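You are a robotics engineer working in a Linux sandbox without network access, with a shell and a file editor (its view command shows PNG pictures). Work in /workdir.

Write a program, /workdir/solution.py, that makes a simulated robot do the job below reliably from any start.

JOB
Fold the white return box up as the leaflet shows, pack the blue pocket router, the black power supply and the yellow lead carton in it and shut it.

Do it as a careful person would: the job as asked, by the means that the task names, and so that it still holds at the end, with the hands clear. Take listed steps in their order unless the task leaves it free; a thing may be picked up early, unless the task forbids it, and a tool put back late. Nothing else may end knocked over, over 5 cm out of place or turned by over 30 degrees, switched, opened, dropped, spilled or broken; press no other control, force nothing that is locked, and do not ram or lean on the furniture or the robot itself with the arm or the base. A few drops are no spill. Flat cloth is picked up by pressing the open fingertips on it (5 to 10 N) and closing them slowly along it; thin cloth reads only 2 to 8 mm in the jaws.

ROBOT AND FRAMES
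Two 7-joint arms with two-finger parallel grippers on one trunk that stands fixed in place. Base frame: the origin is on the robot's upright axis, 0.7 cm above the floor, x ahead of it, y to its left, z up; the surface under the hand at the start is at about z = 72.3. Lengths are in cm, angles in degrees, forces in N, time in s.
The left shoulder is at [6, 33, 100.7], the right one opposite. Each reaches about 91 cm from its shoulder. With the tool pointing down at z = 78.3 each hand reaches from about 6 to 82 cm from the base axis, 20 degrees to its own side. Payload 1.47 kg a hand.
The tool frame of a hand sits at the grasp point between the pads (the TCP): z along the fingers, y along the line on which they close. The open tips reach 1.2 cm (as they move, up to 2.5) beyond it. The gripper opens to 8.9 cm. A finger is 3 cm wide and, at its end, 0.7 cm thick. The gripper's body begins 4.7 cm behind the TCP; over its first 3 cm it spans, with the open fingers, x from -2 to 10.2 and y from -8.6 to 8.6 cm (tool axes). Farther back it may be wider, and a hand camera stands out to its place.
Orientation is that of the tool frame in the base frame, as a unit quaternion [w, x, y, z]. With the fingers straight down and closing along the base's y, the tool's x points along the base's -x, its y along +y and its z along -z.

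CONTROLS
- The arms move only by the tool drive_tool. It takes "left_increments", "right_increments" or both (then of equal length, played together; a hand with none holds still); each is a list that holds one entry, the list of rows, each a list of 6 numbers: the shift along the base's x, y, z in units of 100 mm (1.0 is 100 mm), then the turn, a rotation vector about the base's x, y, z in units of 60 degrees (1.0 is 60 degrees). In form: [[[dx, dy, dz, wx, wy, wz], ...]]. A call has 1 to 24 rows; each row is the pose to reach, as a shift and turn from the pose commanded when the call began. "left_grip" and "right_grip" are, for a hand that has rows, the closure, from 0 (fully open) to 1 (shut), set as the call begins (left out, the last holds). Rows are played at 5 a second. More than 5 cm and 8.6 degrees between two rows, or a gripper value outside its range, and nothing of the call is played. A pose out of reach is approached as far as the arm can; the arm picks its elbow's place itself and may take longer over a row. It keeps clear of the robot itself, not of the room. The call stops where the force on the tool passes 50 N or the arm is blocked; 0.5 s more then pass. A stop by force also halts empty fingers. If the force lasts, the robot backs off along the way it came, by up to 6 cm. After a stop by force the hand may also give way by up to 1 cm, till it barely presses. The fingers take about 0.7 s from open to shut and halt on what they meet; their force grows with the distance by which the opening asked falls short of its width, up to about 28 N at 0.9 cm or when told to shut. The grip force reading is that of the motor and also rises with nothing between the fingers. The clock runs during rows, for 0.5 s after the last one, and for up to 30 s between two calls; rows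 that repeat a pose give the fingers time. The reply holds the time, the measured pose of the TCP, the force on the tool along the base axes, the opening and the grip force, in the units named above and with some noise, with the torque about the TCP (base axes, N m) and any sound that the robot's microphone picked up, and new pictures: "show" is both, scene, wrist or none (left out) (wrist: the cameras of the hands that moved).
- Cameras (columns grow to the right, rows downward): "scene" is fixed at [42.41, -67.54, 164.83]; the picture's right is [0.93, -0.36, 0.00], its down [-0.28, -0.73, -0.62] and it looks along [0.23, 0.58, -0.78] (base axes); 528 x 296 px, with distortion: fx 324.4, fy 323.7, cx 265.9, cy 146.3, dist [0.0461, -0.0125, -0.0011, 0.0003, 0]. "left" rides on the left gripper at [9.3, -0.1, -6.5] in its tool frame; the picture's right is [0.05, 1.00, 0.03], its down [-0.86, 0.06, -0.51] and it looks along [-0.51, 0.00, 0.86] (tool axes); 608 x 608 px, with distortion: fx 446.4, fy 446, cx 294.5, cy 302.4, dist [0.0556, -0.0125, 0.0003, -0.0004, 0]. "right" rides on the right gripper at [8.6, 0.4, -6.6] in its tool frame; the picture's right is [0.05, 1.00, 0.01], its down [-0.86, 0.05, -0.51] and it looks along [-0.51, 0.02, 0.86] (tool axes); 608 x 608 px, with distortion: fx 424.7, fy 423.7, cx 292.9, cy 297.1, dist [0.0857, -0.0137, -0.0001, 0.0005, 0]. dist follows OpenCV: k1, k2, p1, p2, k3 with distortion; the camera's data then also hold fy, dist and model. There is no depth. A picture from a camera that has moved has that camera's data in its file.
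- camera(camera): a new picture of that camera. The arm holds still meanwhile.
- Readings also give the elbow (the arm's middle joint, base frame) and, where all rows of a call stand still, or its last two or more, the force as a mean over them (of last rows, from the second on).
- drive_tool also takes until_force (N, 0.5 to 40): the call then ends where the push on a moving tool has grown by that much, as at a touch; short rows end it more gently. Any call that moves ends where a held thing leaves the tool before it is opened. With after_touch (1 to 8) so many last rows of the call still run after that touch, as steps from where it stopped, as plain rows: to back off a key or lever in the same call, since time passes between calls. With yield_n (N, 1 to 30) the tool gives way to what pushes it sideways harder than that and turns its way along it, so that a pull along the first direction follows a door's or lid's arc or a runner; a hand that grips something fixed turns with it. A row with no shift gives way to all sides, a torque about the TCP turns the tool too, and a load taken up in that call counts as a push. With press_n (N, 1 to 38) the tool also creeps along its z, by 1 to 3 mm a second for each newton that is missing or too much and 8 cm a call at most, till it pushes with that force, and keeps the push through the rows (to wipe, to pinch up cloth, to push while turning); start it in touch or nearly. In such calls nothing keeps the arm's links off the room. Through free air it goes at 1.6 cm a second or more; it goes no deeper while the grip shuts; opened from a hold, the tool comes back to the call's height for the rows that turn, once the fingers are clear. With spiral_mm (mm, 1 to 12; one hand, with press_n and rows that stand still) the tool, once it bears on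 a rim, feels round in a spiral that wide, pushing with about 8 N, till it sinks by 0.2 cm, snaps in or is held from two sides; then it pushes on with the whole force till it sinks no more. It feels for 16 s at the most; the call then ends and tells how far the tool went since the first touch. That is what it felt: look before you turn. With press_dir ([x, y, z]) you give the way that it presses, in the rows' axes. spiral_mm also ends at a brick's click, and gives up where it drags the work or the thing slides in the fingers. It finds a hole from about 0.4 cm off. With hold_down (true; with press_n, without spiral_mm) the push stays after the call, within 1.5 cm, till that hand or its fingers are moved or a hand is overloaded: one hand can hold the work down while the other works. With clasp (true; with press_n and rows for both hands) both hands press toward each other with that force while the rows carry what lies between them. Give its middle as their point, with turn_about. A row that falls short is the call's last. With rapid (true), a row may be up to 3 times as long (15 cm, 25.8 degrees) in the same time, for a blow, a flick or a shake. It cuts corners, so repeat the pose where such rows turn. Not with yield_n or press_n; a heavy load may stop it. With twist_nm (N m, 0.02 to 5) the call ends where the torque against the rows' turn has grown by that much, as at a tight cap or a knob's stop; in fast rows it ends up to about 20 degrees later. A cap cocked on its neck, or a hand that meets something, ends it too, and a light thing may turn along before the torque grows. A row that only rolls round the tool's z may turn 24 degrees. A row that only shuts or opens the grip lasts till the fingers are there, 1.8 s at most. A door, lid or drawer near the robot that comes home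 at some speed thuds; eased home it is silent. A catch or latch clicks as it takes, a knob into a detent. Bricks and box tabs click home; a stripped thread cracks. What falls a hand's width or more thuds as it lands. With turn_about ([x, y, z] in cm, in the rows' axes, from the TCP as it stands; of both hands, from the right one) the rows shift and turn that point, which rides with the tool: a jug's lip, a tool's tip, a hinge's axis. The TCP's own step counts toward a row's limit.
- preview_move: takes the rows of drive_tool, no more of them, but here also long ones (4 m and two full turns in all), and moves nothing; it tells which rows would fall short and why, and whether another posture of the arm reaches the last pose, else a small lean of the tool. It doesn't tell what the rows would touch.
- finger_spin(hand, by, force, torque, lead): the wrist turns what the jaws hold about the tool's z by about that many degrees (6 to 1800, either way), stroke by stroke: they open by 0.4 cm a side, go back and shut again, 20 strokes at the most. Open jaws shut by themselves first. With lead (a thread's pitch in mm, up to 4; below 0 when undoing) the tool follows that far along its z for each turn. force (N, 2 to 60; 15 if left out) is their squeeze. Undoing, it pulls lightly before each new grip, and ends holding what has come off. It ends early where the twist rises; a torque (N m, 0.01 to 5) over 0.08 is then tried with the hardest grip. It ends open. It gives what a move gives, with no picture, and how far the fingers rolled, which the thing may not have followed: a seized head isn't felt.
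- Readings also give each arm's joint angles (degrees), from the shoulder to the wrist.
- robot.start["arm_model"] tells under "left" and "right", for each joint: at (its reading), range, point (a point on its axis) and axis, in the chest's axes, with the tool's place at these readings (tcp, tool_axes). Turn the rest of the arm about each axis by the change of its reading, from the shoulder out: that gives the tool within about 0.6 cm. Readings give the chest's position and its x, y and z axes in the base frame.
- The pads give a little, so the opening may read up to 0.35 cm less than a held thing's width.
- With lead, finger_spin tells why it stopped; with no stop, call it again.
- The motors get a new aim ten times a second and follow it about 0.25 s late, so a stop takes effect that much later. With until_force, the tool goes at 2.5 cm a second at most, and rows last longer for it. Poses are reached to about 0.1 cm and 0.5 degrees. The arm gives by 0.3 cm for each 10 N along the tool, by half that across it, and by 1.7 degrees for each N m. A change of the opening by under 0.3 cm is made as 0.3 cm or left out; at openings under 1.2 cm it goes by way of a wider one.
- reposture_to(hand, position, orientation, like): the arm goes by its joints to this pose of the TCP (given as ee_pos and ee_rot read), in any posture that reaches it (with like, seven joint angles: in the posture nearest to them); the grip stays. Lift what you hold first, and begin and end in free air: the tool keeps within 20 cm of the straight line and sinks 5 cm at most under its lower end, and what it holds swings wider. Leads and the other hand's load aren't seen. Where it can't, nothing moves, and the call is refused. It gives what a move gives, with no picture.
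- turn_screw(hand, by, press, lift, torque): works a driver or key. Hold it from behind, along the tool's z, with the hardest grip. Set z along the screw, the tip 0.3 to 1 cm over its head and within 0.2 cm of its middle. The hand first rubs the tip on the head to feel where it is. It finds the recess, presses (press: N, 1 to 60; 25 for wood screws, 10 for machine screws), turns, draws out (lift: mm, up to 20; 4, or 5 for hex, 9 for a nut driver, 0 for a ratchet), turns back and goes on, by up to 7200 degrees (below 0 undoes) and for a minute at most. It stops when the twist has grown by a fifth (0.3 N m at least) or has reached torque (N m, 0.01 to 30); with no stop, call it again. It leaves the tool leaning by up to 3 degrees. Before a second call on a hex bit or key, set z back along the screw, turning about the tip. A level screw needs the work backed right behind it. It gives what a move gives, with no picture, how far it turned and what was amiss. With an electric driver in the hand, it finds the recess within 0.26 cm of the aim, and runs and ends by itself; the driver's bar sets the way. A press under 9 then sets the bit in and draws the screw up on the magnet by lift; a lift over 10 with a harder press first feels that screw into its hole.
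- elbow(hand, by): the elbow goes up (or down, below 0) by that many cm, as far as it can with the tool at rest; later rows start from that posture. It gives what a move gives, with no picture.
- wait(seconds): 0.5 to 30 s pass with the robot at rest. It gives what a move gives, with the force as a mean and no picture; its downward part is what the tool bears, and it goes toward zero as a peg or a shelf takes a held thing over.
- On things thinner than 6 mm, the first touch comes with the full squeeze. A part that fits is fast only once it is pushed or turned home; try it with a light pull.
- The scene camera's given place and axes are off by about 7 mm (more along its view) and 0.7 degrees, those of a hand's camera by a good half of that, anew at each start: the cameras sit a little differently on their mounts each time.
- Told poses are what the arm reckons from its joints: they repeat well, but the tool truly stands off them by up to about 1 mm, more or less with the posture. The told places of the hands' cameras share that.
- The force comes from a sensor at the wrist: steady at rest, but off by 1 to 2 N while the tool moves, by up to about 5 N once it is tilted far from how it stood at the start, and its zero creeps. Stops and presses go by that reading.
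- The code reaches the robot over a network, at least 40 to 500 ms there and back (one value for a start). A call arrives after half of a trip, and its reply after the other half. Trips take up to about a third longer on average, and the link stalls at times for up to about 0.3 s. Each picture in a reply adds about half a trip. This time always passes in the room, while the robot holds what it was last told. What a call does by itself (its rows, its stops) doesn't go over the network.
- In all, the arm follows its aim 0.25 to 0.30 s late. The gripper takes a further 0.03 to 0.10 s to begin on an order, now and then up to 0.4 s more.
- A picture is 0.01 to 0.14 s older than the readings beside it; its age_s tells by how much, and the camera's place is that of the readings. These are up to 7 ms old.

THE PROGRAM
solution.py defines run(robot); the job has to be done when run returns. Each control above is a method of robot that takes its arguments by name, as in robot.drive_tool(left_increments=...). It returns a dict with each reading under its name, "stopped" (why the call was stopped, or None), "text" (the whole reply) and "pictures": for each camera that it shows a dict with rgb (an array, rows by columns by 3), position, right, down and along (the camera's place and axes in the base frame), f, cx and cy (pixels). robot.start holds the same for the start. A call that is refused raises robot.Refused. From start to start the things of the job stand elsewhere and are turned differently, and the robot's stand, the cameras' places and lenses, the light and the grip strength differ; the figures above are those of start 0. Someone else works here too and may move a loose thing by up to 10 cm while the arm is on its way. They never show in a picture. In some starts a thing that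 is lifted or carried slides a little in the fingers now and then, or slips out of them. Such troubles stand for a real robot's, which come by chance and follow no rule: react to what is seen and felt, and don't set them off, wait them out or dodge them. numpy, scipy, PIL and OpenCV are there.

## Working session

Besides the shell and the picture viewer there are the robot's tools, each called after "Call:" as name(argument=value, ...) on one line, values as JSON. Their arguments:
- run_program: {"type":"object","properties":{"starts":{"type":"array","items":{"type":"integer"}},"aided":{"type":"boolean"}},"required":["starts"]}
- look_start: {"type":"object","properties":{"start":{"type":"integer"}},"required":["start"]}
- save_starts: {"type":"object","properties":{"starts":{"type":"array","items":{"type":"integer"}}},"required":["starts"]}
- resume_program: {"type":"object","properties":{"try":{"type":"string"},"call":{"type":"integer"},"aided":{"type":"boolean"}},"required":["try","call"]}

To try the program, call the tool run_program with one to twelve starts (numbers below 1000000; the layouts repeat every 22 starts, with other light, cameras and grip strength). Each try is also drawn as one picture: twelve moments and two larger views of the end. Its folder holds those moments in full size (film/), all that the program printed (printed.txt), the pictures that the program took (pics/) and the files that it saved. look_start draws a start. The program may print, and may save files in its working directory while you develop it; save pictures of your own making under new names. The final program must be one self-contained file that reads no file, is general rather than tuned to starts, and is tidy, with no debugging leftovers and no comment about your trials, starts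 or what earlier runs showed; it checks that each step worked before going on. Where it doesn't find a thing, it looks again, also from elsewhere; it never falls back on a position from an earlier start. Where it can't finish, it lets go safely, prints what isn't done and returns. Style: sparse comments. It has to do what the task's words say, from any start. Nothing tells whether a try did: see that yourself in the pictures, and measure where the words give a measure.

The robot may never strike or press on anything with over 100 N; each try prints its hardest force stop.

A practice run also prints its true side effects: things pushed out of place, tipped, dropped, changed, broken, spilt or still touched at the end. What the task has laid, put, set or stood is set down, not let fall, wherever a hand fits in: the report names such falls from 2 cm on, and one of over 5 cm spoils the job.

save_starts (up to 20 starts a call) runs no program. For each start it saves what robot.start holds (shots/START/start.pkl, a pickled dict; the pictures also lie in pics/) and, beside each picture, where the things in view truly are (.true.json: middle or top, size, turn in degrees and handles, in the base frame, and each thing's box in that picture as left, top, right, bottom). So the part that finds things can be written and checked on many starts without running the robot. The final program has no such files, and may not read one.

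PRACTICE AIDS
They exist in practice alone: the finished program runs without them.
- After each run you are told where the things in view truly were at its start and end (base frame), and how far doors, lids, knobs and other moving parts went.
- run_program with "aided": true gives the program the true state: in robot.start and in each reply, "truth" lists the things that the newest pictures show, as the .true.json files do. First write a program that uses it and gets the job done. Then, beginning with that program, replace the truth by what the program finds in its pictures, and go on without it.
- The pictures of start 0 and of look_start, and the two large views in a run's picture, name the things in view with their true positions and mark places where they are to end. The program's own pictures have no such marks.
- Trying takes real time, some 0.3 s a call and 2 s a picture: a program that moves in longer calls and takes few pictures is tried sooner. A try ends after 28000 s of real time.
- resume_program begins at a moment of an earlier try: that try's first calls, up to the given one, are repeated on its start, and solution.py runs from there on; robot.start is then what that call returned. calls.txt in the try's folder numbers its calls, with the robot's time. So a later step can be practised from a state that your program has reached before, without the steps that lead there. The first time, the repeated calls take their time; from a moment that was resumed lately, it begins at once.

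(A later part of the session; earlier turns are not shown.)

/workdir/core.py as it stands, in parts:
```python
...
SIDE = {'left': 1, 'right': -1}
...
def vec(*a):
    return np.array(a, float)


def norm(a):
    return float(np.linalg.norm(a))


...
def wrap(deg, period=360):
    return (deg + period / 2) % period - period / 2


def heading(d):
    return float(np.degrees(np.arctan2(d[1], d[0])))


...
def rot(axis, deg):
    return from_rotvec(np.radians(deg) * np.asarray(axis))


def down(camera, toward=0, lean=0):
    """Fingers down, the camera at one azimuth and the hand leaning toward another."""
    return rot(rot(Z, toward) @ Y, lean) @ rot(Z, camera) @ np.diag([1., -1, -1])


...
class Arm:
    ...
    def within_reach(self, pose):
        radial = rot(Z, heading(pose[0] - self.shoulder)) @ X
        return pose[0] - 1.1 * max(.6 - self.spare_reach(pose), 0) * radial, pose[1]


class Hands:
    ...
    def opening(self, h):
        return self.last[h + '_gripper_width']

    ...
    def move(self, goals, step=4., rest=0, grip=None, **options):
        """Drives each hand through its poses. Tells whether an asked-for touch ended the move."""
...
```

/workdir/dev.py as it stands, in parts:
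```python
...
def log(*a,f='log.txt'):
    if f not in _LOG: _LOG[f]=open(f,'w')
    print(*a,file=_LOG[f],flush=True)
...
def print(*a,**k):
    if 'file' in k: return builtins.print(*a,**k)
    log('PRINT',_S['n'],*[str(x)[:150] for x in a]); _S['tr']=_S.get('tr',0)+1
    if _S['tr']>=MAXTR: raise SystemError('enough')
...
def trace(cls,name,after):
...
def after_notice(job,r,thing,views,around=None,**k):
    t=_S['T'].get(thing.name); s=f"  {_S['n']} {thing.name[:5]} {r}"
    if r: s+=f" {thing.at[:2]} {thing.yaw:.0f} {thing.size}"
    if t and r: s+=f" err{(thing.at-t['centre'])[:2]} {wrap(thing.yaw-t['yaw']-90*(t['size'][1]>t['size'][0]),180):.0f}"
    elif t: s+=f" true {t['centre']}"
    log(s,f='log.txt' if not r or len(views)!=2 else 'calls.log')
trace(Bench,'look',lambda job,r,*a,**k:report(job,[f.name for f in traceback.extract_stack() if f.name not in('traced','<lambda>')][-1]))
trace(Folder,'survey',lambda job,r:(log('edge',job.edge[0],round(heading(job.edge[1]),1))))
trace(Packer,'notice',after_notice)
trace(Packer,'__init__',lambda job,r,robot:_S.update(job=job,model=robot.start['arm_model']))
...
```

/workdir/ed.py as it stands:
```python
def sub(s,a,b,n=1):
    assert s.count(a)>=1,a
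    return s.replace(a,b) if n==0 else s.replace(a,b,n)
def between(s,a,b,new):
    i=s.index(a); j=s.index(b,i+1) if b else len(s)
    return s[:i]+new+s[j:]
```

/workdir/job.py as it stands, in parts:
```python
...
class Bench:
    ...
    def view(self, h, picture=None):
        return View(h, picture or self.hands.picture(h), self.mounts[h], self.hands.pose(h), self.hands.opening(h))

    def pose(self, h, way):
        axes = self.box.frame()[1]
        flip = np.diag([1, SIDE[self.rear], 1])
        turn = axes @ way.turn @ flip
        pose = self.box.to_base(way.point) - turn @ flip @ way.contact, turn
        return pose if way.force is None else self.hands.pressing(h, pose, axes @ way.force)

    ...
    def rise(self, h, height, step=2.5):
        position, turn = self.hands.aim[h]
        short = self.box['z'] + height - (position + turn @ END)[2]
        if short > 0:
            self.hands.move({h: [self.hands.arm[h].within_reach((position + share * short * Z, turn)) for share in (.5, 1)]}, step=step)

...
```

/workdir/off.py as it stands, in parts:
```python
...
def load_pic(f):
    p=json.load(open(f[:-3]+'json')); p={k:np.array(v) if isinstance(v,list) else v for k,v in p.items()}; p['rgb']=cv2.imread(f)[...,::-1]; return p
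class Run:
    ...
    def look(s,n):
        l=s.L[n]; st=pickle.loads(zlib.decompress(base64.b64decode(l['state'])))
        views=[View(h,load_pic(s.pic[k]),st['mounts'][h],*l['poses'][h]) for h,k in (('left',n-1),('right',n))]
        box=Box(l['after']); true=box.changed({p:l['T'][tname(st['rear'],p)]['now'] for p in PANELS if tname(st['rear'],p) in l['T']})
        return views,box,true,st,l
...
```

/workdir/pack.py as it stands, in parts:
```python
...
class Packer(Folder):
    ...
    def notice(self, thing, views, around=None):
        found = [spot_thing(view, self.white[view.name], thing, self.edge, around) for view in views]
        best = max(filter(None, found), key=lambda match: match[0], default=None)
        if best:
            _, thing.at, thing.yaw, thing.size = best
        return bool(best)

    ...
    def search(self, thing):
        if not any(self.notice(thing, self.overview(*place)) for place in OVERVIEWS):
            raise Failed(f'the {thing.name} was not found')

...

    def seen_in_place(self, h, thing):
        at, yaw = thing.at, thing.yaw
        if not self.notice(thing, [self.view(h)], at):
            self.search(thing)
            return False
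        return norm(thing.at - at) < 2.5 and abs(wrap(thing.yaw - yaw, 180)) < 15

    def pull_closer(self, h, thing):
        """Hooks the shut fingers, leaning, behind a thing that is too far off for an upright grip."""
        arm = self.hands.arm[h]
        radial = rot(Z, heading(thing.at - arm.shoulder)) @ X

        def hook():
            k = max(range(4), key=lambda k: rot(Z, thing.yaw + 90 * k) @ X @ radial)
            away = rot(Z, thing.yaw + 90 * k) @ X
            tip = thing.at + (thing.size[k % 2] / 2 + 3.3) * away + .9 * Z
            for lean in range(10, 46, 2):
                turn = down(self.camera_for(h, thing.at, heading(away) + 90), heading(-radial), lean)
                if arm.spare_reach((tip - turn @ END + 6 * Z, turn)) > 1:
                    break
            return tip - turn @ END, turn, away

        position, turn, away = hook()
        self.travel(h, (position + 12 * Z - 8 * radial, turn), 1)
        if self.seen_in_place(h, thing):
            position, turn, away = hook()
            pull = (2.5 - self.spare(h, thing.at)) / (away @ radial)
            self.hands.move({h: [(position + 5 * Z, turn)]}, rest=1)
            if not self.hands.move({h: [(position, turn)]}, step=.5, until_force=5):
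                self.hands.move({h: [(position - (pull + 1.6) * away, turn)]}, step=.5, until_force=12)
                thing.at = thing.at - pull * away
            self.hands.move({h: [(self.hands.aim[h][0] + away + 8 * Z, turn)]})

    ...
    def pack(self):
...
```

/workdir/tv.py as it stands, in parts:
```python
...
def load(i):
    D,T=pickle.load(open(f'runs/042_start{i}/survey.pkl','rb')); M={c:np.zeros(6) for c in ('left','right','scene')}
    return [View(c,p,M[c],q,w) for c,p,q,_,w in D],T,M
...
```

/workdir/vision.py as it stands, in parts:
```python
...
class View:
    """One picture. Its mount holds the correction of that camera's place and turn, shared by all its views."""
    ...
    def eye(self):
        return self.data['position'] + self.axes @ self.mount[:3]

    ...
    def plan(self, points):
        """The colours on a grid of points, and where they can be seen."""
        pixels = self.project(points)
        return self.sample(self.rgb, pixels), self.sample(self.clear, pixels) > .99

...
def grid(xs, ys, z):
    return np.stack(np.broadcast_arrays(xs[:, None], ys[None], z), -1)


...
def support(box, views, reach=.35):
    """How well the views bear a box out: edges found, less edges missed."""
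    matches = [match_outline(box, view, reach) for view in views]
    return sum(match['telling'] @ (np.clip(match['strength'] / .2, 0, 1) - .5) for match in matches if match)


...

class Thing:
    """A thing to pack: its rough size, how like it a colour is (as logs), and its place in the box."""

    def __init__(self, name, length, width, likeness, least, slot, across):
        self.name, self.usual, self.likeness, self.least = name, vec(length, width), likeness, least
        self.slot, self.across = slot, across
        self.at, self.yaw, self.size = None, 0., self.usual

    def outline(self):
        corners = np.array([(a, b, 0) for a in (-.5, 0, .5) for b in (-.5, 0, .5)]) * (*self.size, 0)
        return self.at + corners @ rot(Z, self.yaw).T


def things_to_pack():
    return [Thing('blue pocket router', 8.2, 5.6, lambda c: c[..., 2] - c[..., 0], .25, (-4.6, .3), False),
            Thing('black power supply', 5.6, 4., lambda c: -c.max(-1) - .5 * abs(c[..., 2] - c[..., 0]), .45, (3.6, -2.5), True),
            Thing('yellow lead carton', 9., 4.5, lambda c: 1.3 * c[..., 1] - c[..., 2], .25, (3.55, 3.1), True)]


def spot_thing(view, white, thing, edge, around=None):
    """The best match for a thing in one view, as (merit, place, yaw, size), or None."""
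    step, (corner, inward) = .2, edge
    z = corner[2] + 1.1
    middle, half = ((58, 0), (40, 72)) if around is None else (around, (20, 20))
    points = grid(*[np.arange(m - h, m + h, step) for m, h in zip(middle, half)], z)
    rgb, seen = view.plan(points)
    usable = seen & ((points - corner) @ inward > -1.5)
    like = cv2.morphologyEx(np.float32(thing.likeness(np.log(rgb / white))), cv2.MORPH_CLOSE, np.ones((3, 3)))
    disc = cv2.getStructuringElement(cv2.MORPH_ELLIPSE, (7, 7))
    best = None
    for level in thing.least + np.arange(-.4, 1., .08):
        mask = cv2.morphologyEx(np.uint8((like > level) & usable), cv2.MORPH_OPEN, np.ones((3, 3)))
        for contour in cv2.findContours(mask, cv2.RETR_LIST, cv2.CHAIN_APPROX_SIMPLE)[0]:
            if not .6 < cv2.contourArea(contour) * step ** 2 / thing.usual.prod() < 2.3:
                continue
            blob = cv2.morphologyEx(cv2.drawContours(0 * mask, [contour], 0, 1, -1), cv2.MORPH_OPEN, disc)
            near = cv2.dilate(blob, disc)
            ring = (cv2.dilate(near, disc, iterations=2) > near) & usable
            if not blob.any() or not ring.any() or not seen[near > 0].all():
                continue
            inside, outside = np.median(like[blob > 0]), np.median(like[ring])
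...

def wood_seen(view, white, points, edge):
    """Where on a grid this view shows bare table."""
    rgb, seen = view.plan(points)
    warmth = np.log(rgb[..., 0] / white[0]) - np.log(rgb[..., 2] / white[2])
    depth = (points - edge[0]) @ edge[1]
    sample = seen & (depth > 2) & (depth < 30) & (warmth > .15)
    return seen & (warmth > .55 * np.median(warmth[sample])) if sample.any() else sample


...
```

```bash
cd /workdir
cat > mkn.py <<'E'
"labelled sightings from old logs -> old_notices.pkl"
exec(open('/workdir/off.py').read())
import os
out=[]
for d in sorted(glob.glob('/workdir/runs/0[45]*')):
    if not os.path.exists(d+'/looks.pkl') or not os.path.exists(d+'/calls.log'): continue
    R=Run(d.split('/')[-1]); k0=sorted(R.L)[0]
    try: views,box,true,st,l=R.look(k0)
    except Exception: continue
    rel={v.name:(v.axes.T@(l['poses'][v.name][0][0]-v.data['position']),v.axes.T@l['poses'][v.name][0][1]) for v in views}
    calls={int(x.split()[0]):x for x in open(d+'/calls.log') if x[0].isdigit()}
    for line in list(open(d+'/log.txt'))+list(open(d+'/calls.log')):
        m=re.match(r'\s+(\d+) (blue|black|yello)\s+(True|False)(.*)',line)
        if not m: continue
        n=int(m[1]); x=[float(a) for a in re.findall(r'-?\d+\.?\d*',m[4])]
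        if m[3]=='True':
            if len(x)<8: continue
            c=np.array(x[:2])-x[5:7]; yaw=x[2]-x[7]
        elif len(x)>=3: c=np.array(x[:2]); yaw=None
        else: continue
        ks=[n]
        while ks[-1]-1 in R.pic: ks.append(ks[-1]-1)
        for k in ks:
            if k not in R.pic: continue
            h=R.pic[k].split('_')[-1][:-4]; p=load_pic(R.pic[k]); A=np.array([p['right'],p['down'],p['along']]).T
            w=re.findall(r' w([\d.]+)',calls.get(ks[-1]-1,''))
            out.append(dict(run=d.split('/')[-1],n=k,f=R.pic[k],h=h,pose=(p['position']+A@rel[h][0],A@rel[h][1]),opening=float(w[-1]) if w else 0,mount=st['mounts'][h],white=st['white'][h],edge=st['edge'],thing=m[2],c=c,yaw=yaw,close=len(ks)==1))
seen=set(); keep=[]
for o in out:
    key=(o['run'][3:],o['thing'],o['h'],*np.round(o['pose'][0]/2),*np.round(o['c']))
    if key not in seen: seen.add(key); keep.append(o)
print(len(out),len(keep),sum(o['close'] for o in keep)); pickle.dump(keep,open('/workdir/old_notices.pkl','wb'))
E
python3 mkn.py
cat > tn.py <<'E'
"thing detector on all labelled sightings"
exec(open('/workdir/off.py').read())
import os
D=pickle.load(open('/workdir/old_notices.pkl','rb'))
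for f in sorted(glob.glob('/workdir/runs/*/notices.pkl')):
    R=Run(f.split('/')[-2])
    for o in pickle.load(open(f,'rb')):
        if o['n'] in R.pic: D.append(dict(o,run=f.split('/')[-2],f=R.pic[o['n']]))
T={t.name[:5].strip():t for t in things_to_pack()}
def get(o): return View(o['h'],load_pic(o['f']),o['mount'],o['pose'],o['opening'])
if __name__=='__main__':
  E={}; pat=sys.argv[1] if len(sys.argv)>1 else ''
  for i,o in enumerate(D):
    if not re.search(pat,o['run']+' '+o['thing']+' '+'far close'.split()[o['close']]): continue
    v=get(o); c=vec(*o['c'],o['edge'][0][2]+1); t=T[o['thing']]
    t.at,t.yaw=c,o['yaw'] or 0
    vis=v.plan(c+(t.outline()-c)[None]*1.15)[1].all()
    r=spot_thing(v,o['white'],t,o['edge'],c if o['close'] else None)
    e=None if r is None else (norm((r[1]-c)[:2]),0 if o['yaw'] is None else abs(wrap(r[2]-o['yaw'],180)))
    if vis or r: E.setdefault((o['thing'],o['close']),[]).append(e)
    if (r is None and vis and o['close']) or (e and (e[0]>(.7 if o['close'] else 1.5) or e[1]>(5 if o['close'] else 12))): print(i,o['run'],o['n'],o['thing'],o['close'],e and np.round(e,1),r and (round(r[0],2),r[3]))
  for k,v in sorted(E.items()):
    a=np.array([e for e in v if e]); print(k,len(a),'/',len(v),np.median(a,0),a.max(0))
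E
python3 tn.py
```

```text
253 115 44
7 043_start7 57 black True [0.9 0.5] (np.float64(1.6), array([5.31, 4.24]))
9 048_start7 346 black True [0.9 0.5] (np.float64(1.62), array([5.33, 4.16]))
94 053_start13 29 black False [1.6 0.7] (np.float64(1.33), array([6.56, 4.86]))
100 053_start13 49 black True None None
111 053_start16 48 black True [1.  0.5] (np.float64(1.56), array([5.99, 3.79]))
112 053_start16 55 black True [ 2.7 87.3] (np.float64(1.14), array([5.02, 4.19]))
113 053_start16 65 black True [1. 0.] (np.float64(1.58), array([5.88, 3.77]))
114 053_start16 85 black True [ 3.1 80.6] (np.float64(1.11), array([4.19, 3.6 ]))
('black', False) 3 / 3 [0.81 0.71] [1.55 1.44]
('black', True) 9 / 10 [0.91 0.54] [ 3.06 87.34]
('blue', False) 9 / 9 [0.17 0.29] [0.24 2.  ]
('blue', True) 16 / 16 [0.31 0.29] [0.41 1.  ]
('yello', False) 8 / 8 [0.11 0.39] [0.24 1.56]
('yello', True) 15 / 15 [0.3  0.39] [0.5  1.56]
```

```bash
cd /workdir && cat > /tmp/a.py <<'E'
__name__='x'; exec(open('/workdir/tn.py').read())
rows=[]
idx=[i for i,o in enumerate(D) if o['thing']=='black' and o['close']]; print([(i,D[i]['run']) for i in idx])
for i in [idx[0],idx[2],idx[3],idx[4],100,112,94]:
    o=D[i]; v=get(o); pts=grid(*[np.arange(m-8,m+8,.2) for m in o['c']],o['edge'][0][2]+1.1); rgb,seen=v.plan(pts); c=np.log(rgb/o['white'])
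    ims=[np.uint8(np.clip(rgb[...,::-1],0,255))]
    for f in (-c.max(-1)-.5*abs(c[...,2]-c[...,0]), -abs(c[...,2]-c[...,0])*2, -.5*c.max(-1)-2*abs(c[...,2]-c[...,0]), np.maximum(-c.max(-1)-1.5,0)-2*np.maximum(c[...,0]-c[...,2],0)):
        ims.append(cv2.applyColorMap(np.uint8(np.clip((f+2.5)*51,0,255)),cv2.COLORMAP_TURBO))
    rows.append(np.vstack(ims))
cv2.imwrite('/workdir/v/a.png',cv2.resize(np.hstack(rows),None,fx=2.2,fy=2.2,interpolation=cv2.INTER_NEAREST))
E
python3 /tmp/a.py
```

```text
[(7, '043_start7'), (9, '048_start7'), (26, '050_start11'), (27, '050_start11'), (63, '051_start11'), (100, '053_start13'), (111, '053_start16'), (112, '053_start16'), (113, '053_start16'), (114, '053_start16')]
```

View /workdir/v/a.png

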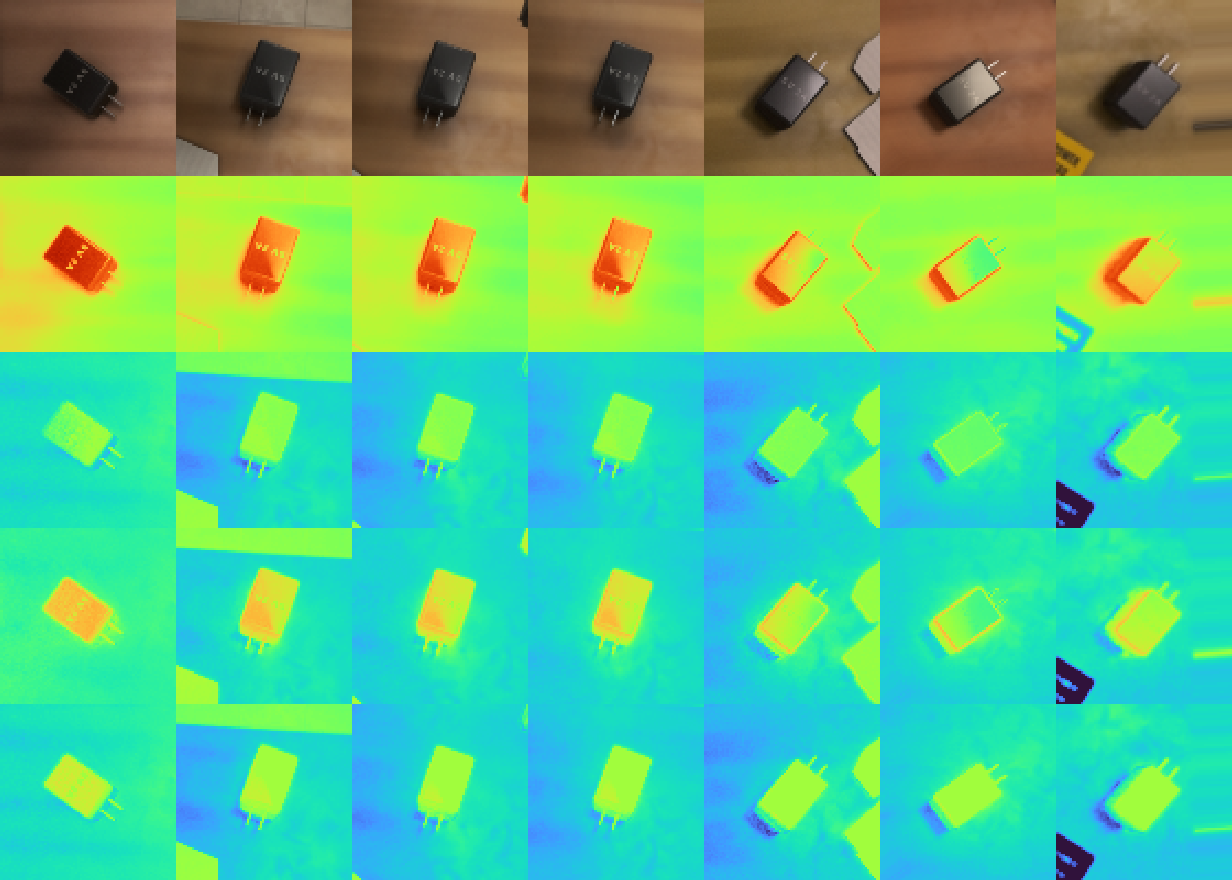

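```bash
cd /workdir && python3 - <<'E'
exec(open('/workdir/ed.py').read())
s=open('/workdir/vision.py').read()
s=between(s,"class Thing:","def wood_seen",'''class Thing:
    """A thing to pack: its rough size, the colour cues that tell it (with their least values), and its place in the box."""

    def __init__(self, name, length, width, cues, slot, across):
        self.name, self.usual, self.cues, self.slot, self.across = name, vec(length, width), cues, slot, across
        self.at, self.yaw, self.size = None, 0., self.usual

    def outline(self):
        corners = np.array([(a, b, 0) for a in (-.5, 0, .5) for b in (-.5, 0, .5)]) * (*self.size, 0)
        return self.at + corners @ rot(Z, self.yaw).T


def blue(r, g, b):
    return b - r


def yellow(r, g, b):
    return 1.3 * g - b


def black(r, g, b):
    return -np.maximum(r, b) - 2 * np.maximum(r - b, 0)


def glossy_black(r, g, b):
    return np.maximum(-np.maximum(r, b) - 1.5, 0) - 2 * np.maximum(r - b, 0)


def things_to_pack():
    return [Thing('blue pocket router', 8.2, 5.6, {blue: .25}, (-4.6, .3), False),
            Thing('black power supply', 5.6, 4., {black: .7, glossy_black: -.2}, (3.6, -2.5), True),
            Thing('yellow lead carton', 9., 4.5, {yellow: .25}, (3.55, 3.1), True)]


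def blobs(like, least, usable, seen, area):
    """Patches of about this area that stand out from their surroundings, each with how clearly it does."""
    disc = cv2.getStructuringElement(cv2.MORPH_ELLIPSE, (7, 7))
    for level in least + np.arange(-.5, 1., .08):
        mask = cv2.morphologyEx(np.uint8((like > level) & usable), cv2.MORPH_OPEN, np.ones((3, 3)))
        for contour in cv2.findContours(mask, cv2.RETR_LIST, cv2.CHAIN_APPROX_SIMPLE)[0]:
            if not .6 < cv2.contourArea(contour) / area < 2.3:
                continue
            blob = cv2.morphologyEx(cv2.drawContours(0 * mask, [contour], 0, 1, -1), cv2.MORPH_OPEN, disc)
            near = cv2.dilate(blob, disc)
            ring = (cv2.dilate(near, disc, iterations=2) > near) & usable
            if blob.any() and ring.any() and seen[near > 0].all():
                inside, outside = np.median(like[blob > 0]), np.median(like[ring])
                if inside > least and inside - outside > .18:
                    yield blob > 0, min(inside - outside, .8) - .5 * abs((level - outside) / (inside - outside) - .45)


def spot_thing(view, white, thing, edge, around=None):
    """The best match for a thing in one view, as (merit, place, yaw, size), or None."""
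    step, (corner, inward) = .2, edge
    z = corner[2] + 1.1
    middle, half = ((58, 0), (40, 72)) if around is None else (around, (20, 20))
    points = grid(*[np.arange(m - h, m + h, step) for m, h in zip(middle, half)], z)
    rgb, seen = view.plan(points)
    usable = seen & ((points - corner) @ inward > -6)
    matches = []
    for cue, least in thing.cues.items():
        like = cv2.morphologyEx(np.float32(cue(*cv2.split(np.log(rgb / white)))), cv2.MORPH_CLOSE, np.ones((3, 3)))
        for blob, clearness in blobs(like, least, usable, seen, thing.usual.prod() / step ** 2):
            centre, size, yaw = cv2.minAreaRect(np.float32(points[blob][:, :2]))
            filled = blob.sum() * step ** 2 / np.prod(np.add(size, step))
            ray = (vec(*centre, z) - view.eye()) @ rot(Z, yaw)
            size = np.add(size, step / 2) - 1.8 * abs(ray[:2] / ray[2])
            if size[0] < size[1]:
                size, yaw = size[::-1], yaw + 90
            error = abs(np.log(np.maximum(size, .1) / thing.usual)).max()
            if filled > .75 and error < .25:
                matches.append((filled - 2 * error + clearness, vec(*centre, corner[2]), yaw, size))
    return max(matches, key=lambda match: match[0], default=None)


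''')
s=sub(s,"@ inward > -6)","@ inward > -1.5)")
open('/workdir/vision.py','w').write(s)
s=open('/workdir/pack.py').read()
s=between(s,"    def seen_in_place","    def pull_closer",'''    def seen_in_place(self, h, thing):
        """Looks at a thing from where the hand is, else from two other sides, else all over the table."""
        at, yaw, home = thing.at, thing.yaw, self.hands.aim[h]
        bearing = heading(at - self.hands.arm[h].shoulder)
        seen = self.notice(thing, [self.view(h)], at)
        for camera, lean in ((0, 22), (70 * SIDE[h], 12)):
            if not seen:
                turn = down(bearing + camera, bearing + 180, lean)
                self.rise(h, 18)
                above = self.hands.aim[h]
                self.hands.move({h: [self.hands.arm[h].within_reach((at - 24 * turn[:, 2], turn))]}, rest=2)
                seen = self.notice(thing, [self.view(h)], at)
                self.hands.move({h: [above, home]})
        if not seen:
            self.search(thing)
        return seen and norm(thing.at - at) < 2.5 and abs(wrap(thing.yaw - yaw, 180)) < 15

''')
open('/workdir/pack.py','w').write(s)
s=open('/workdir/dev.py').read()
s=sub(s,"    log(s,f='log.txt' if not r","""    if t:
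        for v in views[-2:]: _S.setdefault('N',[]).append(dict(n=v.n,h=v.name,pose=v.pose,opening=v.opening,mount=v.mount.copy(),white=job.white[v.name],edge=job.edge,thing=thing.name[:5].strip(),c=np.array(t['centre'][:2]),yaw=t['yaw']+90*(t['size'][1]>t['size'][0]),close=around is not None))
        pickle.dump(_S['N'],open('notices.pkl','wb'))
    log(s,f='log.txt' if not r""")
s=sub(s,"trace(Packer,'notice'","trace(Bench,'view',lambda job,r,h,*a:vars(r).update(n=_S['n'],pose=job.hands.pose(h),opening=job.hands.opening(h)))\ntrace(Packer,'notice'")
s=sub(s,"MAXTR=2","MAXTR=3")
open('/workdir/dev.py','w').write(s)
E
sed -i 's/(.7 if o/((1.15 if o["thing"]=="black" else .7) if o/' tn.py; sed -i 's/>\.9 or abs/>1.15 or abs/' M; python3 tn.py; ./B dev
```

```text
('black', False) 3 / 3 [0.69 0.61] [0.72 1.34]
('black', True) 10 / 10 [0.72 0.79] [0.95 3.29]
('blue', False) 9 / 9 [0.17 0.29] [0.24 2.  ]
('blue', True) 17 / 17 [0.31 0.29] [0.55 1.  ]
('yello', False) 8 / 8 [0.11 0.43] [0.24 1.56]
('yello', True) 15 / 15 [0.3  0.35] [0.52 1.56]
```

```bash
cd /workdir && sed -i 's/@ inward > -1.5)/@ inward > -3.5)/' vision.py && python3 tn.py | tail -3 && ./B dev
```

```text
('blue', True) 17 / 17 [0.31 0.29] [0.55 1.  ]
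('yello', False) 8 / 8 [0.11 0.43] [0.24 1.56]
('yello', True) 15 / 15 [0.3  0.35] [0.52 1.56]
```

Call:
run_program(starts=[0,11,13,16], aided=true)

```text
start 0: the program ran to its end; ended at 897 s after 440 calls; force stops 0; side effects: return box hangs over the edge; picture: runs/054_start0/film.png
truly, at the start (base frame, cm): white return box middle [63.9, -1.4, 72.5], turned 174.0 degrees; blue pocket router middle [82.5, -45.6, 73.4], turned 157.0 degrees; white return box inside top [63.8, -1.5, 72.6], turned 174.0 degrees; black power supply middle [54.5, -35.6, 73.6], turned 69.0 degrees; yellow lead carton middle [57.2, 31.9, 73.5], turned 151.0 degrees; white return box right lid wing middle [50.4, -21.0, 72.5], turned to 0.0 degrees (shut 90.0, open 0.0); white return box right front ear middle [52.5, 10.5, 72.5], turned to -0.0 degrees (shut 90.0, open 0.0); white return box right back ear middle [50.4, -10.6, 72.5], turned to 0.0 degrees (shut 90.0, open 0.0); white return box right side middle [51.4, -0.1, 72.5], turned to 0.0 degrees (shut 90.0, open 0.0); white return box lid middle [61.9, -21.8, 72.5], turned to 0.0 degrees (shut 90.0, open 0.0); white return box lid flap middle [60.9, -31.3, 72.5], turned to 0.0 degrees (shut 90.0, open 0.0); white return box front wall middle [64.9, 9.1, 72.5], turned to -0.0 degrees (shut 90.0, open 0.0); white return box wall top middle [65.2, 11.8, 72.5], turned to -0.0 degrees (shut 90.0, open 0.0); white return box back wall middle [62.8, -11.8, 72.5], turned to -0.0 degrees (shut 90.0, open 0.0); white return box inner wall middle [65.4, 14.4, 72.5], turned to 0.0 degrees (shut 90.0, open 0.0); white return box left lid wing middle [73.3, -23.2, 72.5], turned to 0.0 degrees (shut 90.0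, open 0.0)
truly, at the end (base frame, cm): white return box middle [52.4, 38.1, 72.5], turned 171.0 degrees; blue pocket router middle [51.9, 9.4, 73.4], turned 177.0 degrees; black power supply middle [54.5, -35.6, 73.6], turned 69.0 degrees; white return box left lid wing middle [58.9, 18.7, 80.6], turned to 95.0 degrees (shut 90.0, open 0.0); white return box lid flap middle [48.4, 13.3, 84.6], turned to 66.4 degrees (shut 90.0, open 0.0); white return box lid middle [49.4, 19.6, 78.9], turned to -1.0 degrees (shut 90.0, open 0.0); white return box left back ear middle [58.6, 28.9, 74.9], turned to 84.2 degrees (shut 90.0, open 0.0); white return box back wall middle [50.8, 28.1, 73.7], turned to 31.7 degrees (shut 90.0, open 0.0); white return box left side middle [62.5, 36.5, 74.8], turned to 89.4 degrees (shut 90.0, open 0.0); white return box right back ear middle [43.7, 31.3, 74.9], turned to 83.5 degrees (shut 90.0, open 0.0); white return box right side middle [42.4, 39.7, 74.8], turned to 89.1 degrees (shut 90.0, open 0.0); white return box inner wall middle [53.6, 45.5, 74.9], turned to 90.3 degrees (shut 90.0, open 0.0)
truly, parts that move: white return box right lid wing turns from 90 (shut) to 0 (open) degrees: 0 at the start, 0 to 172 on the way, 95.1 at the end; white return box right front ear turns from 90 (shut) to 0 (open) degrees: -0 at the start, -27.9 to 158.8 on the way, 89.6 at the end; white return box right back ear turns from 90 (shut) to 0 (open) degrees: 0 at the start, -27.9 to 156.3 on the way, 83.5 at the end; white return box right side turns from 90 (shut) to 0 (open) degrees: 0 at the start, 0 to 146.6 on the way, 89.1 at the end; white return box lid turns from 90 (shut) to 0 (open) degrees: 0 at the start, -1 to 9.1 on the way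, -1 at the end; white return box lid flap turns from 90 (shut) to 0 (open) degrees: 0 at the start, 0 to 124.4 on the way, 66.4 at the end; white return box front wall turns from 90 (shut) to 0 (open) degrees: -0 at the start, -0 to 90.8 on the way, 89.4 at the end; white return box wall top turns from 90 (shut) to 0 (open) degrees: -0 at the start, -0.1 to 98.1 on the way, 88.9 at the end

start 11: the program ran to its end; ended at 912 s after 476 calls; force stops 0; side effects: none; picture: runs/054_start11/film.png
truly, at the start (base frame, cm): white return box middle [40.8, -0.9, 74.0], turned -23.0 degrees; blue pocket router middle [39.0, -32.4, 75.0], turned 88.0 degrees; white return box inside top [40.8, -0.7, 74.2], turned -23.0 degrees; black power supply middle [32.6, 32.7, 75.1], turned -109.0 degrees; yellow lead carton middle [57.3, -25.2, 74.9], turned 116.0 degrees; white return box back wall middle [44.9, 8.8, 74.0], turned to -0.0 degrees (shut 90.0, open 0.0); white return box lid middle [48.9, 18.0, 74.0], turned to 0.0 degrees (shut 90.0, open 0.0); white return box right front ear middle [48.0, -15.7, 74.0], turned to -0.0 degrees (shut 90.0, open 0.0); white return box inner wall middle [34.5, -15.4, 74.0], turned to 0.0 degrees (shut 90.0, open 0.0); white return box left back ear middle [33.4, 13.7, 74.0], turned to 0.0 degrees (shut 90.0, open 0.0); white return box wall top middle [35.5, -13.0, 74.0], turned to -0.0 degrees (shut 90.0, open 0.0); white return box front wall middle [36.6, -10.5, 74.0], turned to -0.0 degrees (shut 90.0, open 0.0); white return box left lid wing middle [38.4, 22.8, 74.0], turned to 0.0 degrees (shut 90.0, open 0.0); white return box right back ear middle [56.4, 3.8, 74.0], turned to 0.0 degrees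 (shut 90.0, open 0.0); white return box right lid wing middle [59.6, 13.7, 74.0], turned to 0.0 degrees (shut 90.0, open 0.0); white return box left side middle [29.3, 4.1, 74.0], turned to 0.0 degrees (shut 90.0, open 0.0)
truly, at the end (base frame, cm): white return box middle [38.8, -43.5, 74.0], turned -16.0 degrees; blue pocket router middle [34.4, -41.3, 75.3], turned -17.0 degrees; white return box inside top [38.8, -43.4, 74.2], turned -16.0 degrees; black power supply middle [36.5, 41.3, 75.1], turned -109.0 degrees; yellow lead carton middle [61.2, -35.4, 74.9], turned 116.0 degrees; white return box left lid wing middle [35.4, -21.1, 77.1], turned to 94.3 degrees (shut 90.0, open 0.0); white return box lid flap middle [46.8, -16.0, 77.7], turned to 66.2 degrees (shut 90.0, open 0.0); white return box lid middle [44.5, -23.9, 75.2], turned to -3.0 degrees (shut 90.0, open 0.0); white return box left back ear middle [33.8, -33.6, 76.4], turned to 82.1 degrees (shut 90.0, open 0.0); white return box right lid wing middle [53.8, -26.4, 77.1], turned to 94.6 degrees (shut 90.0, open 0.0); white return box back wall middle [41.7, -33.5, 74.3], turned to 7.5 degrees (shut 90.0, open 0.0); white return box left side middle [29.0, -40.7, 76.4], turned to 89.0 degrees (shut 90.0, open 0.0); white return box wall top middle [36.6, -51.1, 78.8], turned to 87.0 degrees (shut 90.0, open 0.0); white return box inner wall middle [36.7, -50.7, 76.5], turned to 92.1 degrees (shut 90.0, open 0.0); box leaflet middle [79.0, -5.4, 87.1], turned -85.0 degrees
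truly, parts that move: white return box back wall turns from 90 (shut) to 0 (open) degrees: -0 at the start, -0 to 89.3 on the way, 7.5 at the end; white return box lid turns from 90 (shut) to 0 (open) degrees: 0 at the start, -3 to 9.2 on the way, -3 at the end; white return box right front ear turns from 90 (shut) to 0 (open) degrees: -0 at the start, -27.9 to 156.7 on the way, 89.6 at the end; white return box inner wall turns from 90 (shut) to 0 (open) degrees: 0 at the start, 0 to 108.1 on the way, 92.1 at the end; white return box left back ear turns from 90 (shut) to 0 (open) degrees: 0 at the start, -30.8 to 157.2 on the way, 82.1 at the end; white return box wall top turns from 90 (shut) to 0 (open) degrees: -0 at the start, -0.1 to 98 on the way, 87 at the end; white return box front wall turns from 90 (shut) to 0 (open) degrees: -0 at the start, -0 to 90.8 on the way, 89.4 at the end; white return box left lid wing turns from 90 (shut) to 0 (open) degrees: 0 at the start, 0 to 171 on the way, 94.3 at the end

start 13: the program ran to its end; ended at 816 s after 349 calls; force stops 2, the hardest at 52 N; side effects: return box is still touched; picture: runs/054_start13/film.png
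truly, at the start (base frame, cm): white return box middle [57.1, 6.0, 73.5], turned 38.0 degrees; blue pocket router middle [58.5, 51.3, 74.5], turned -66.0 degrees; white return box inside top [57.0, 6.2, 73.7], turned 38.0 degrees; black power supply middle [57.1, -19.2, 74.5], turned 50.0 degrees; yellow lead carton middle [65.3, -28.3, 74.5], turned 58.0 degrees; white return box lid middle [44.5, 22.3, 73.5], turned to -0.0 degrees (shut 90.0, open 0.0); white return box lid flap middle [38.6, 29.8, 73.5], turned to 0.0 degrees (shut 90.0, open 0.0); white return box left lid wing middle [35.2, 15.4, 73.5], turned to 0.0 degrees (shut 90.0, open 0.0); white return box left front ear middle [53.8, -10.1, 73.5], turned to -0.0 degrees (shut 90.0, open 0.0); white return box left side middle [47.2, -1.6, 73.5], turned to 0.0 degrees (shut 90.0, open 0.0); white return box back wall middle [50.6, 14.4, 73.5], turned to -0.0 degrees (shut 90.0, open 0.0); white return box right lid wing middle [53.4, 29.6, 73.5], turned to 0.0 degrees (shut 90.0, open 0.0); white return box left back ear middle [40.8, 6.6, 73.5], turned to 0.0 degrees (shut 90.0, open 0.0); white return box right back ear middle [60.5, 22.0, 73.5], turned to 0.0 degrees (shut 90.0, open 0.0); white return box front wall middle [63.5, -2.3, 73.5], turned to -0.0 degrees (shut 90.0, open 0.0); white return box wall top middle [65.2, -4.4, 73.5], turned to -0.0 degrees (shut 90.0, open 0.0)
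truly, at the end (base frame, cm): white return box middle [51.8, -6.4, 73.5], turned 5.0 degrees; blue pocket router middle [58.5, 51.3, 74.5], turned -66.0 degrees; black power supply middle [57.7, -39.8, 74.5], turned 48.0 degrees; yellow lead carton middle [68.8, -35.7, 74.5], turned 58.0 degrees; white return box back wall middle [50.9, 4.1, 73.5], turned to 0.1 degrees (shut 90.0, open 0.0); white return box left back ear middle [39.5, 0.7, 76.7], turned to 83.0 degrees (shut 90.0, open 0.0); white return box right back ear middle [62.7, 2.8, 76.7], turned to 81.6 degrees (shut 90.0, open 0.0); white return box inner wall middle [52.3, -12.3, 79.2], turned to 57.9 degrees (shut 90.0, open 0.0); white return box right side middle [64.2, -5.3, 74.2], turned to 15.8 degrees (shut 90.0, open 0.0); white return box left side middle [39.4, -7.5, 74.2], turned to 15.9 degrees (shut 90.0, open 0.0); white return box front wall middle [52.5, -14.7, 75.9], turned to 85.7 degrees (shut 90.0, open 0.0); white return box wall top middle [52.5, -14.7, 78.5], turned to 27.9 degrees (shut 90.0, open 0.0); white return box lid middle [50.0, 14.1, 73.5], turned to -0.0 degrees (shut 90.0, open 0.0); white return box right lid wing middle [61.4, 15.4, 73.5], turned to 0.0 degrees (shut 90.0, open 0.0); white return box left lid wing middle [38.5, 13.4, 73.5], turned to 0.0 degrees (shut 90.0, open 0.0); white return box right front ear middle [64.5, -15.2, 76.1], turned to 45.0 degrees (shut 90.0, open 0.0)
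truly, parts that move: white return box lid turns from 90 (shut) to 0 (open) degrees: -0 at the start, -0.2 to -0 on the way, -0 at the end; white return box lid flap turns from 90 (shut) to 0 (open) degrees: 0 at the start, 0 to 0 on the way, 0 at the end; white return box left lid wing turns from 90 (shut) to 0 (open) degrees: 0 at the start, 0 to 0 on the way, 0 at the end; white return box left front ear turns from 90 (shut) to 0 (open) degrees: -0 at the start, -27.9 to 158.5 on the way, 45.9 at the end; white return box left side turns from 90 (shut) to 0 (open) degrees: 0 at the start, 0 to 146.6 on the way, 15.9 at the end; white return box back wall turns from 90 (shut) to 0 (open) degrees: -0 at the start, -0 to 1.2 on the way, 0.1 at the end; white return box right lid wing turns from 90 (shut) to 0 (open) degrees: 0 at the start, 0 to 0 on the way, 0 at the end; white return box left back ear turns from 90 (shut) to 0 (open) degrees: 0 at the start, -27.9 to 156.3 on the way, 83 at the end

start 16: the program ran to its end; ended at 1002 s after 534 calls; force stops 1, the hardest at 50 N; side effects: none; picture: runs/054_start16/film.png
truly, at the start (base frame, cm): white return box middle [58.9, 12.7, 72.3], turned 136.0 degrees; blue pocket router middle [60.0, -29.3, 73.3], turned -98.0 degrees; white return box inside top [58.8, 12.6, 72.4], turned 136.0 degrees; black power supply middle [75.7, -10.1, 73.3], turned 35.0 degrees; yellow lead carton middle [48.0, 47.8, 73.3], turned 110.0 degrees; white return box lid flap middle [38.1, -9.1, 72.3], turned to -0.0 degrees (shut 90.0, open 0.0); white return box left lid wing middle [52.8, -10.3, 72.3], turned to 0.0 degrees (shut 90.0, open 0.0); white return box lid middle [44.7, -2.2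, 72.3], turned to -0.0 degrees (shut 90.0, open 0.0); white return box left back ear middle [60.7, -3.5, 72.3], turned to 0.0 degrees (shut 90.0, open 0.0); white return box right side middle [49.9, 21.3, 72.3], turned to 0.0 degrees (shut 90.0, open 0.0); white return box right back ear middle [42.7, 13.8, 72.3], turned to 0.0 degrees (shut 90.0, open 0.0); white return box back wall middle [51.6, 5.1, 72.3], turned to -0.0 degrees (shut 90.0, open 0.0); white return box right lid wing middle [36.2, 5.6, 72.3], turned to 0.0 degrees (shut 90.0, open 0.0); white return box right front ear middle [57.3, 29.1, 72.3], turned to -0.0 degrees (shut 90.0, open 0.0); white return box left side middle [68.0, 4.0, 72.3], turned to 0.0 degrees (shut 90.0, open 0.0); white return box front wall middle [66.2, 20.3, 72.3], turned to -0.0 degrees (shut 90.0, open 0.0)
truly, at the end (base frame, cm): white return box wall top middle [50.8, 17.3, 77.0], turned to 84.8 degrees (shut 90.0, open 0.0); white return box front wall middle [50.7, 17.7, 74.7], turned to 89.4 degrees (shut 90.0, open 0.0); white return box inner wall middle [50.8, 17.0, 74.8], turned to 94.3 degrees (shut 90.0, open 0.0); white return box lid middle [51.7, 9.0, 76.7], turned to 92.8 degrees (shut 90.0, open 0.0); white return box left lid wing middle [61.2, 10.3, 74.9], turned to 93.4 degrees (shut 90.0, open 0.0); white return box right lid wing middle [42.2, 8.2, 74.9], turned to 93.1 degrees (shut 90.0, open 0.0); white return box left side middle [61.8, 10.7, 74.7], turned to 89.5 degrees (shut 90.0, open 0.0); white return box right side middle [41.6, 8.4, 74.7], turned to 89.5 degrees (shut 90.0, open 0.0); white return box back wall middle [52.6, 1.4, 74.7], turned to 89.7 degrees (shut 90.0, open 0.0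)
truly, parts that move: white return box lid flap turns from 90 (shut) to 0 (open) degrees: -0 at the start, -0 to 123.9 on the way, 87.4 at the end; white return box left lid wing turns from 90 (shut) to 0 (open) degrees: 0 at the start, 0 to 170.6 on the way, 93.4 at the end; white return box lid turns from 90 (shut) to 0 (open) degrees: -0 at the start, -0.7 to 92.8 on the way, 92.8 at the end; white return box left back ear turns from 90 (shut) to 0 (open) degrees: 0 at the start, -27.9 to 155.2 on the way, 89.6 at the end; white return box right side turns from 90 (shut) to 0 (open) degrees: 0 at the start, 0 to 148.2 on the way, 89.5 at the end; white return box right back ear turns from 90 (shut) to 0 (open) degrees: 0 at the start, -35.1 to 158.7 on the way, 89.6 at the end; white return box back wall turns from 90 (shut) to 0 (open) degrees: -0 at the start, -0 to 90.5 on the way, 89.7 at the end; white return box right lid wing turns from 90 (shut) to 0 (open) degrees: 0 at the start, 0 to 169.9 on the way, 93.1 at the end
```

```bash
cd /workdir && ./M 054 | cut -c1-1500
```

```text
## 054_start0 | 21 survey (63.8,-1.3,-95.4) 
 edge [46.6 0. 72.24] -4.1
 | 61 lay_out (57.5,8.1,-93.8) ; 70 (56.4,8.9,-94.0) | 124 fold_sides side+ 87 ; 144 side- 87 | 159 fold_ear fear+ 81 ; 167 fear- 82 ; 188 bear+ 86 ; 199 bear- 84 | 225 fold_front top 25/20 inner 0/6 {237 raised front 89 top 71 inner 15} {239 pressed front 91 top 82 inner 9} {261 tucked top 77 inner 102} CLICKCLICK ; 270 front 90 top 90 | 277 hold bear- 87/82 {281 tipped front 90 top 89 inner 90 back 56} | 289 loosen_back back 21 {302 upright back 89 lid 9} | 311 raise_back back 36 | 319 hold base 31 bear+ 89/84 | 334 fold_wings base 28 wing+ 95 | 341 lid_pinned base 33 | 359 fold_wings wing- 95 | 389 fold_flap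 flap 67 | 402 rock_forward q.62 base 0 back 35 
 421 blue False true [51.9, 9.4, 73.4]
 PRINT 430 Trouble: the box does not look as it should
 PRINT 435 Trouble: the box does not look as it should
 PRINT 440 Trouble: the box does not look as it should
 ABORT

## 054_start11 | 21 survey (40.7,-0.9,66.6) 
 edge [23.6 0. 73.88] -4.1
 | 93 lay_out (40.9,-7.8,81.3) ; 102 (40.9,-8.8,85.1) | 130 fold_sides side+ 87 ; 155 side- 87 | 170 fold_ear fear+ 80 ; 178 fear- 82 ; 199 bear+ 83 ; 210 bear- 84 | 237 fold_front top 24/19 inner 0/6 {249 raised front 89 top 72 inner 15} {251 pressed front 91 top 83 inner 8} {273 tucked top 77 inner 102} CLICKCLICK ; 282 front 90 top 90 | 289 hold q.61 {293 tipped front 90 top 87 inner 92 back 56} | 301 loosen_back top 90 back 21 {314 upright back 89 lid 9} | 323 raise_back q.64 back 34 | 331 hold base 32 | 346 fold_wings wing+ 95 ; 376 wing- 94 | 406 fold_flap flap 66 | 419 rock_forward q.60 base 0 back 34 | 441 pack q.60 
 PRINT 466 Trouble: the box does not look as it should
 PRINT 471 Trouble: the box does not look as it should
 PRINT 476 Trouble: the box does not look as it should
 ABORT

## 054_start13 | 21 survey (57.0,6.0,127.8) 
 edge [40. 0. 73.41] 5.3
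 | 76 lay_out (53.0,-8.0,100.3) ; 85 (52.1,-8.9,96.3) | 113 fold_sides side+ 87 ; 133 side- 87 | 148 fold_ear fear+ 81 ; 156 fear- 82 bear- -11 ; 177 bear+ 84 ; 188 bear- 86 | 215 fold_front top 26/7 inner 0/22 {227 raised front 79 top 22 inner 78} {229 pressed top 33 inner 70} {245 tucked front 50 top 34 inner 78} {249 tucked front 48} {253 tucked inner 80} ; 262 front 48 top 42/33 {273 raised front 91 top 41 inner 72} {275 pressed top 64} {287 tucked front 52 top 36 inner 76} {291 tucked } {295 tucked } 
 ! 314 raise_front:957 F[ 0.07 -9.59 4.07][ 0.1 -1.2 -0.4] B[-0.06 5.17 0.86][-1.3 1.1 3.3] {stopped: stopped in row 9 (left hand): the force on the tool passed its limit at 50 N (the readings are from }
 PRINT 314 Trouble: stopped in row 9 (left hand): the force on the tool passed its limit at 50 N (the readings are from after the stop); the commanded pose is now the mea
 | 321 carry_out (51.7,-7.5,95.9) {332 raised front 92 top 32 inner 64} {334 pressed front 104 top 25 inner 53} 
 ! 335 roll_inner_wall:976 F[ 0.11 -5.41 3.15][-1.3 -1.9 5.8] B[0.26 5.88 0.82][-0.8 1.7 3.7] {stopped: stopped in row 17 (right hand): the force on the tool passed its limit at 52 N (the readings are fro}
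 PRINT 335 Trouble: stopped in row 17 (right hand): the force on the tool passed its limit at 52 N (the readings are from after the stop); the commanded pose is now the m
 ; 342 (51.8,-6.3,95.1) q.40 front 60/87 top 50/28 inner 30/58 fear+ 90/46 fear- 90/46 | 349 hold (53.3,-6.0,95.1) q.45 err[1.54 0.3 0.06] side+ 96/16 side- 91/16 
 PRINT 349 Trouble: the holding hand missed the box
 ABORT

## 054_start16 | 21 survey (58.9,12.6,-133.7) 
 edge [41.6 0. 72.13] 6.8
 | 82 lay_out (53.8,10.4,-100.1) ; 91 (52.1,9.3,-86.7) ; 100 (51.8,9.0,-84.1) | 128 fold_sides side+ 87 ; 148 side- 88 | 163 fold_ear fear+ 81 bear- -15 ; 171 fear- 81 ; 192 bear+ 83 ; 200 bear- 84 | 226 fold_front top 25/10 inner 0/16 {238 raised front 88 top 56 inner 34} {240 pressed front 91 top 71 inner 20} 
 ! 255 tuck_inner_wall:988 F[-0.18 -5.98 0.7 ][-0.4 -0.1 0.2] B[-0.12 5.09 0.9 ][-1.1 0.9 1.8] {stopped: stopped in row 4 (right hand): the force on the tool passed its limit at 50 N (the readings are from}
 PRINT 255 Trouble: stopped in row 4 (right hand): the force on the tool passed its limit at 50 N (the readings are from after the stop); the commanded pose is now the me
 | 262 carry_out front 89 top 89/78 inner 90/100 CLICKCLICK {281 tucked inner 98} | 290 fold_front top 90 {301 tipped front 90 top 85 inner 94 back 56} | 309 loosen_back top 90/85 back 21 {322 upright back 89 lid 9} | 331 raise_back q.63 back 34 | 339 hold base 31 | 355 fold_wings wing+ 92 ; 380 q.65 wing- 93 | 410 fold_flap flap 67 | 423 rock_forward q.52 base 0 back 34 | 447 pack q.53 ; 471 q.55 ; 495 q.55 | 532 shut_lid q.57 back 90 lid 91 flap 67/87
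```

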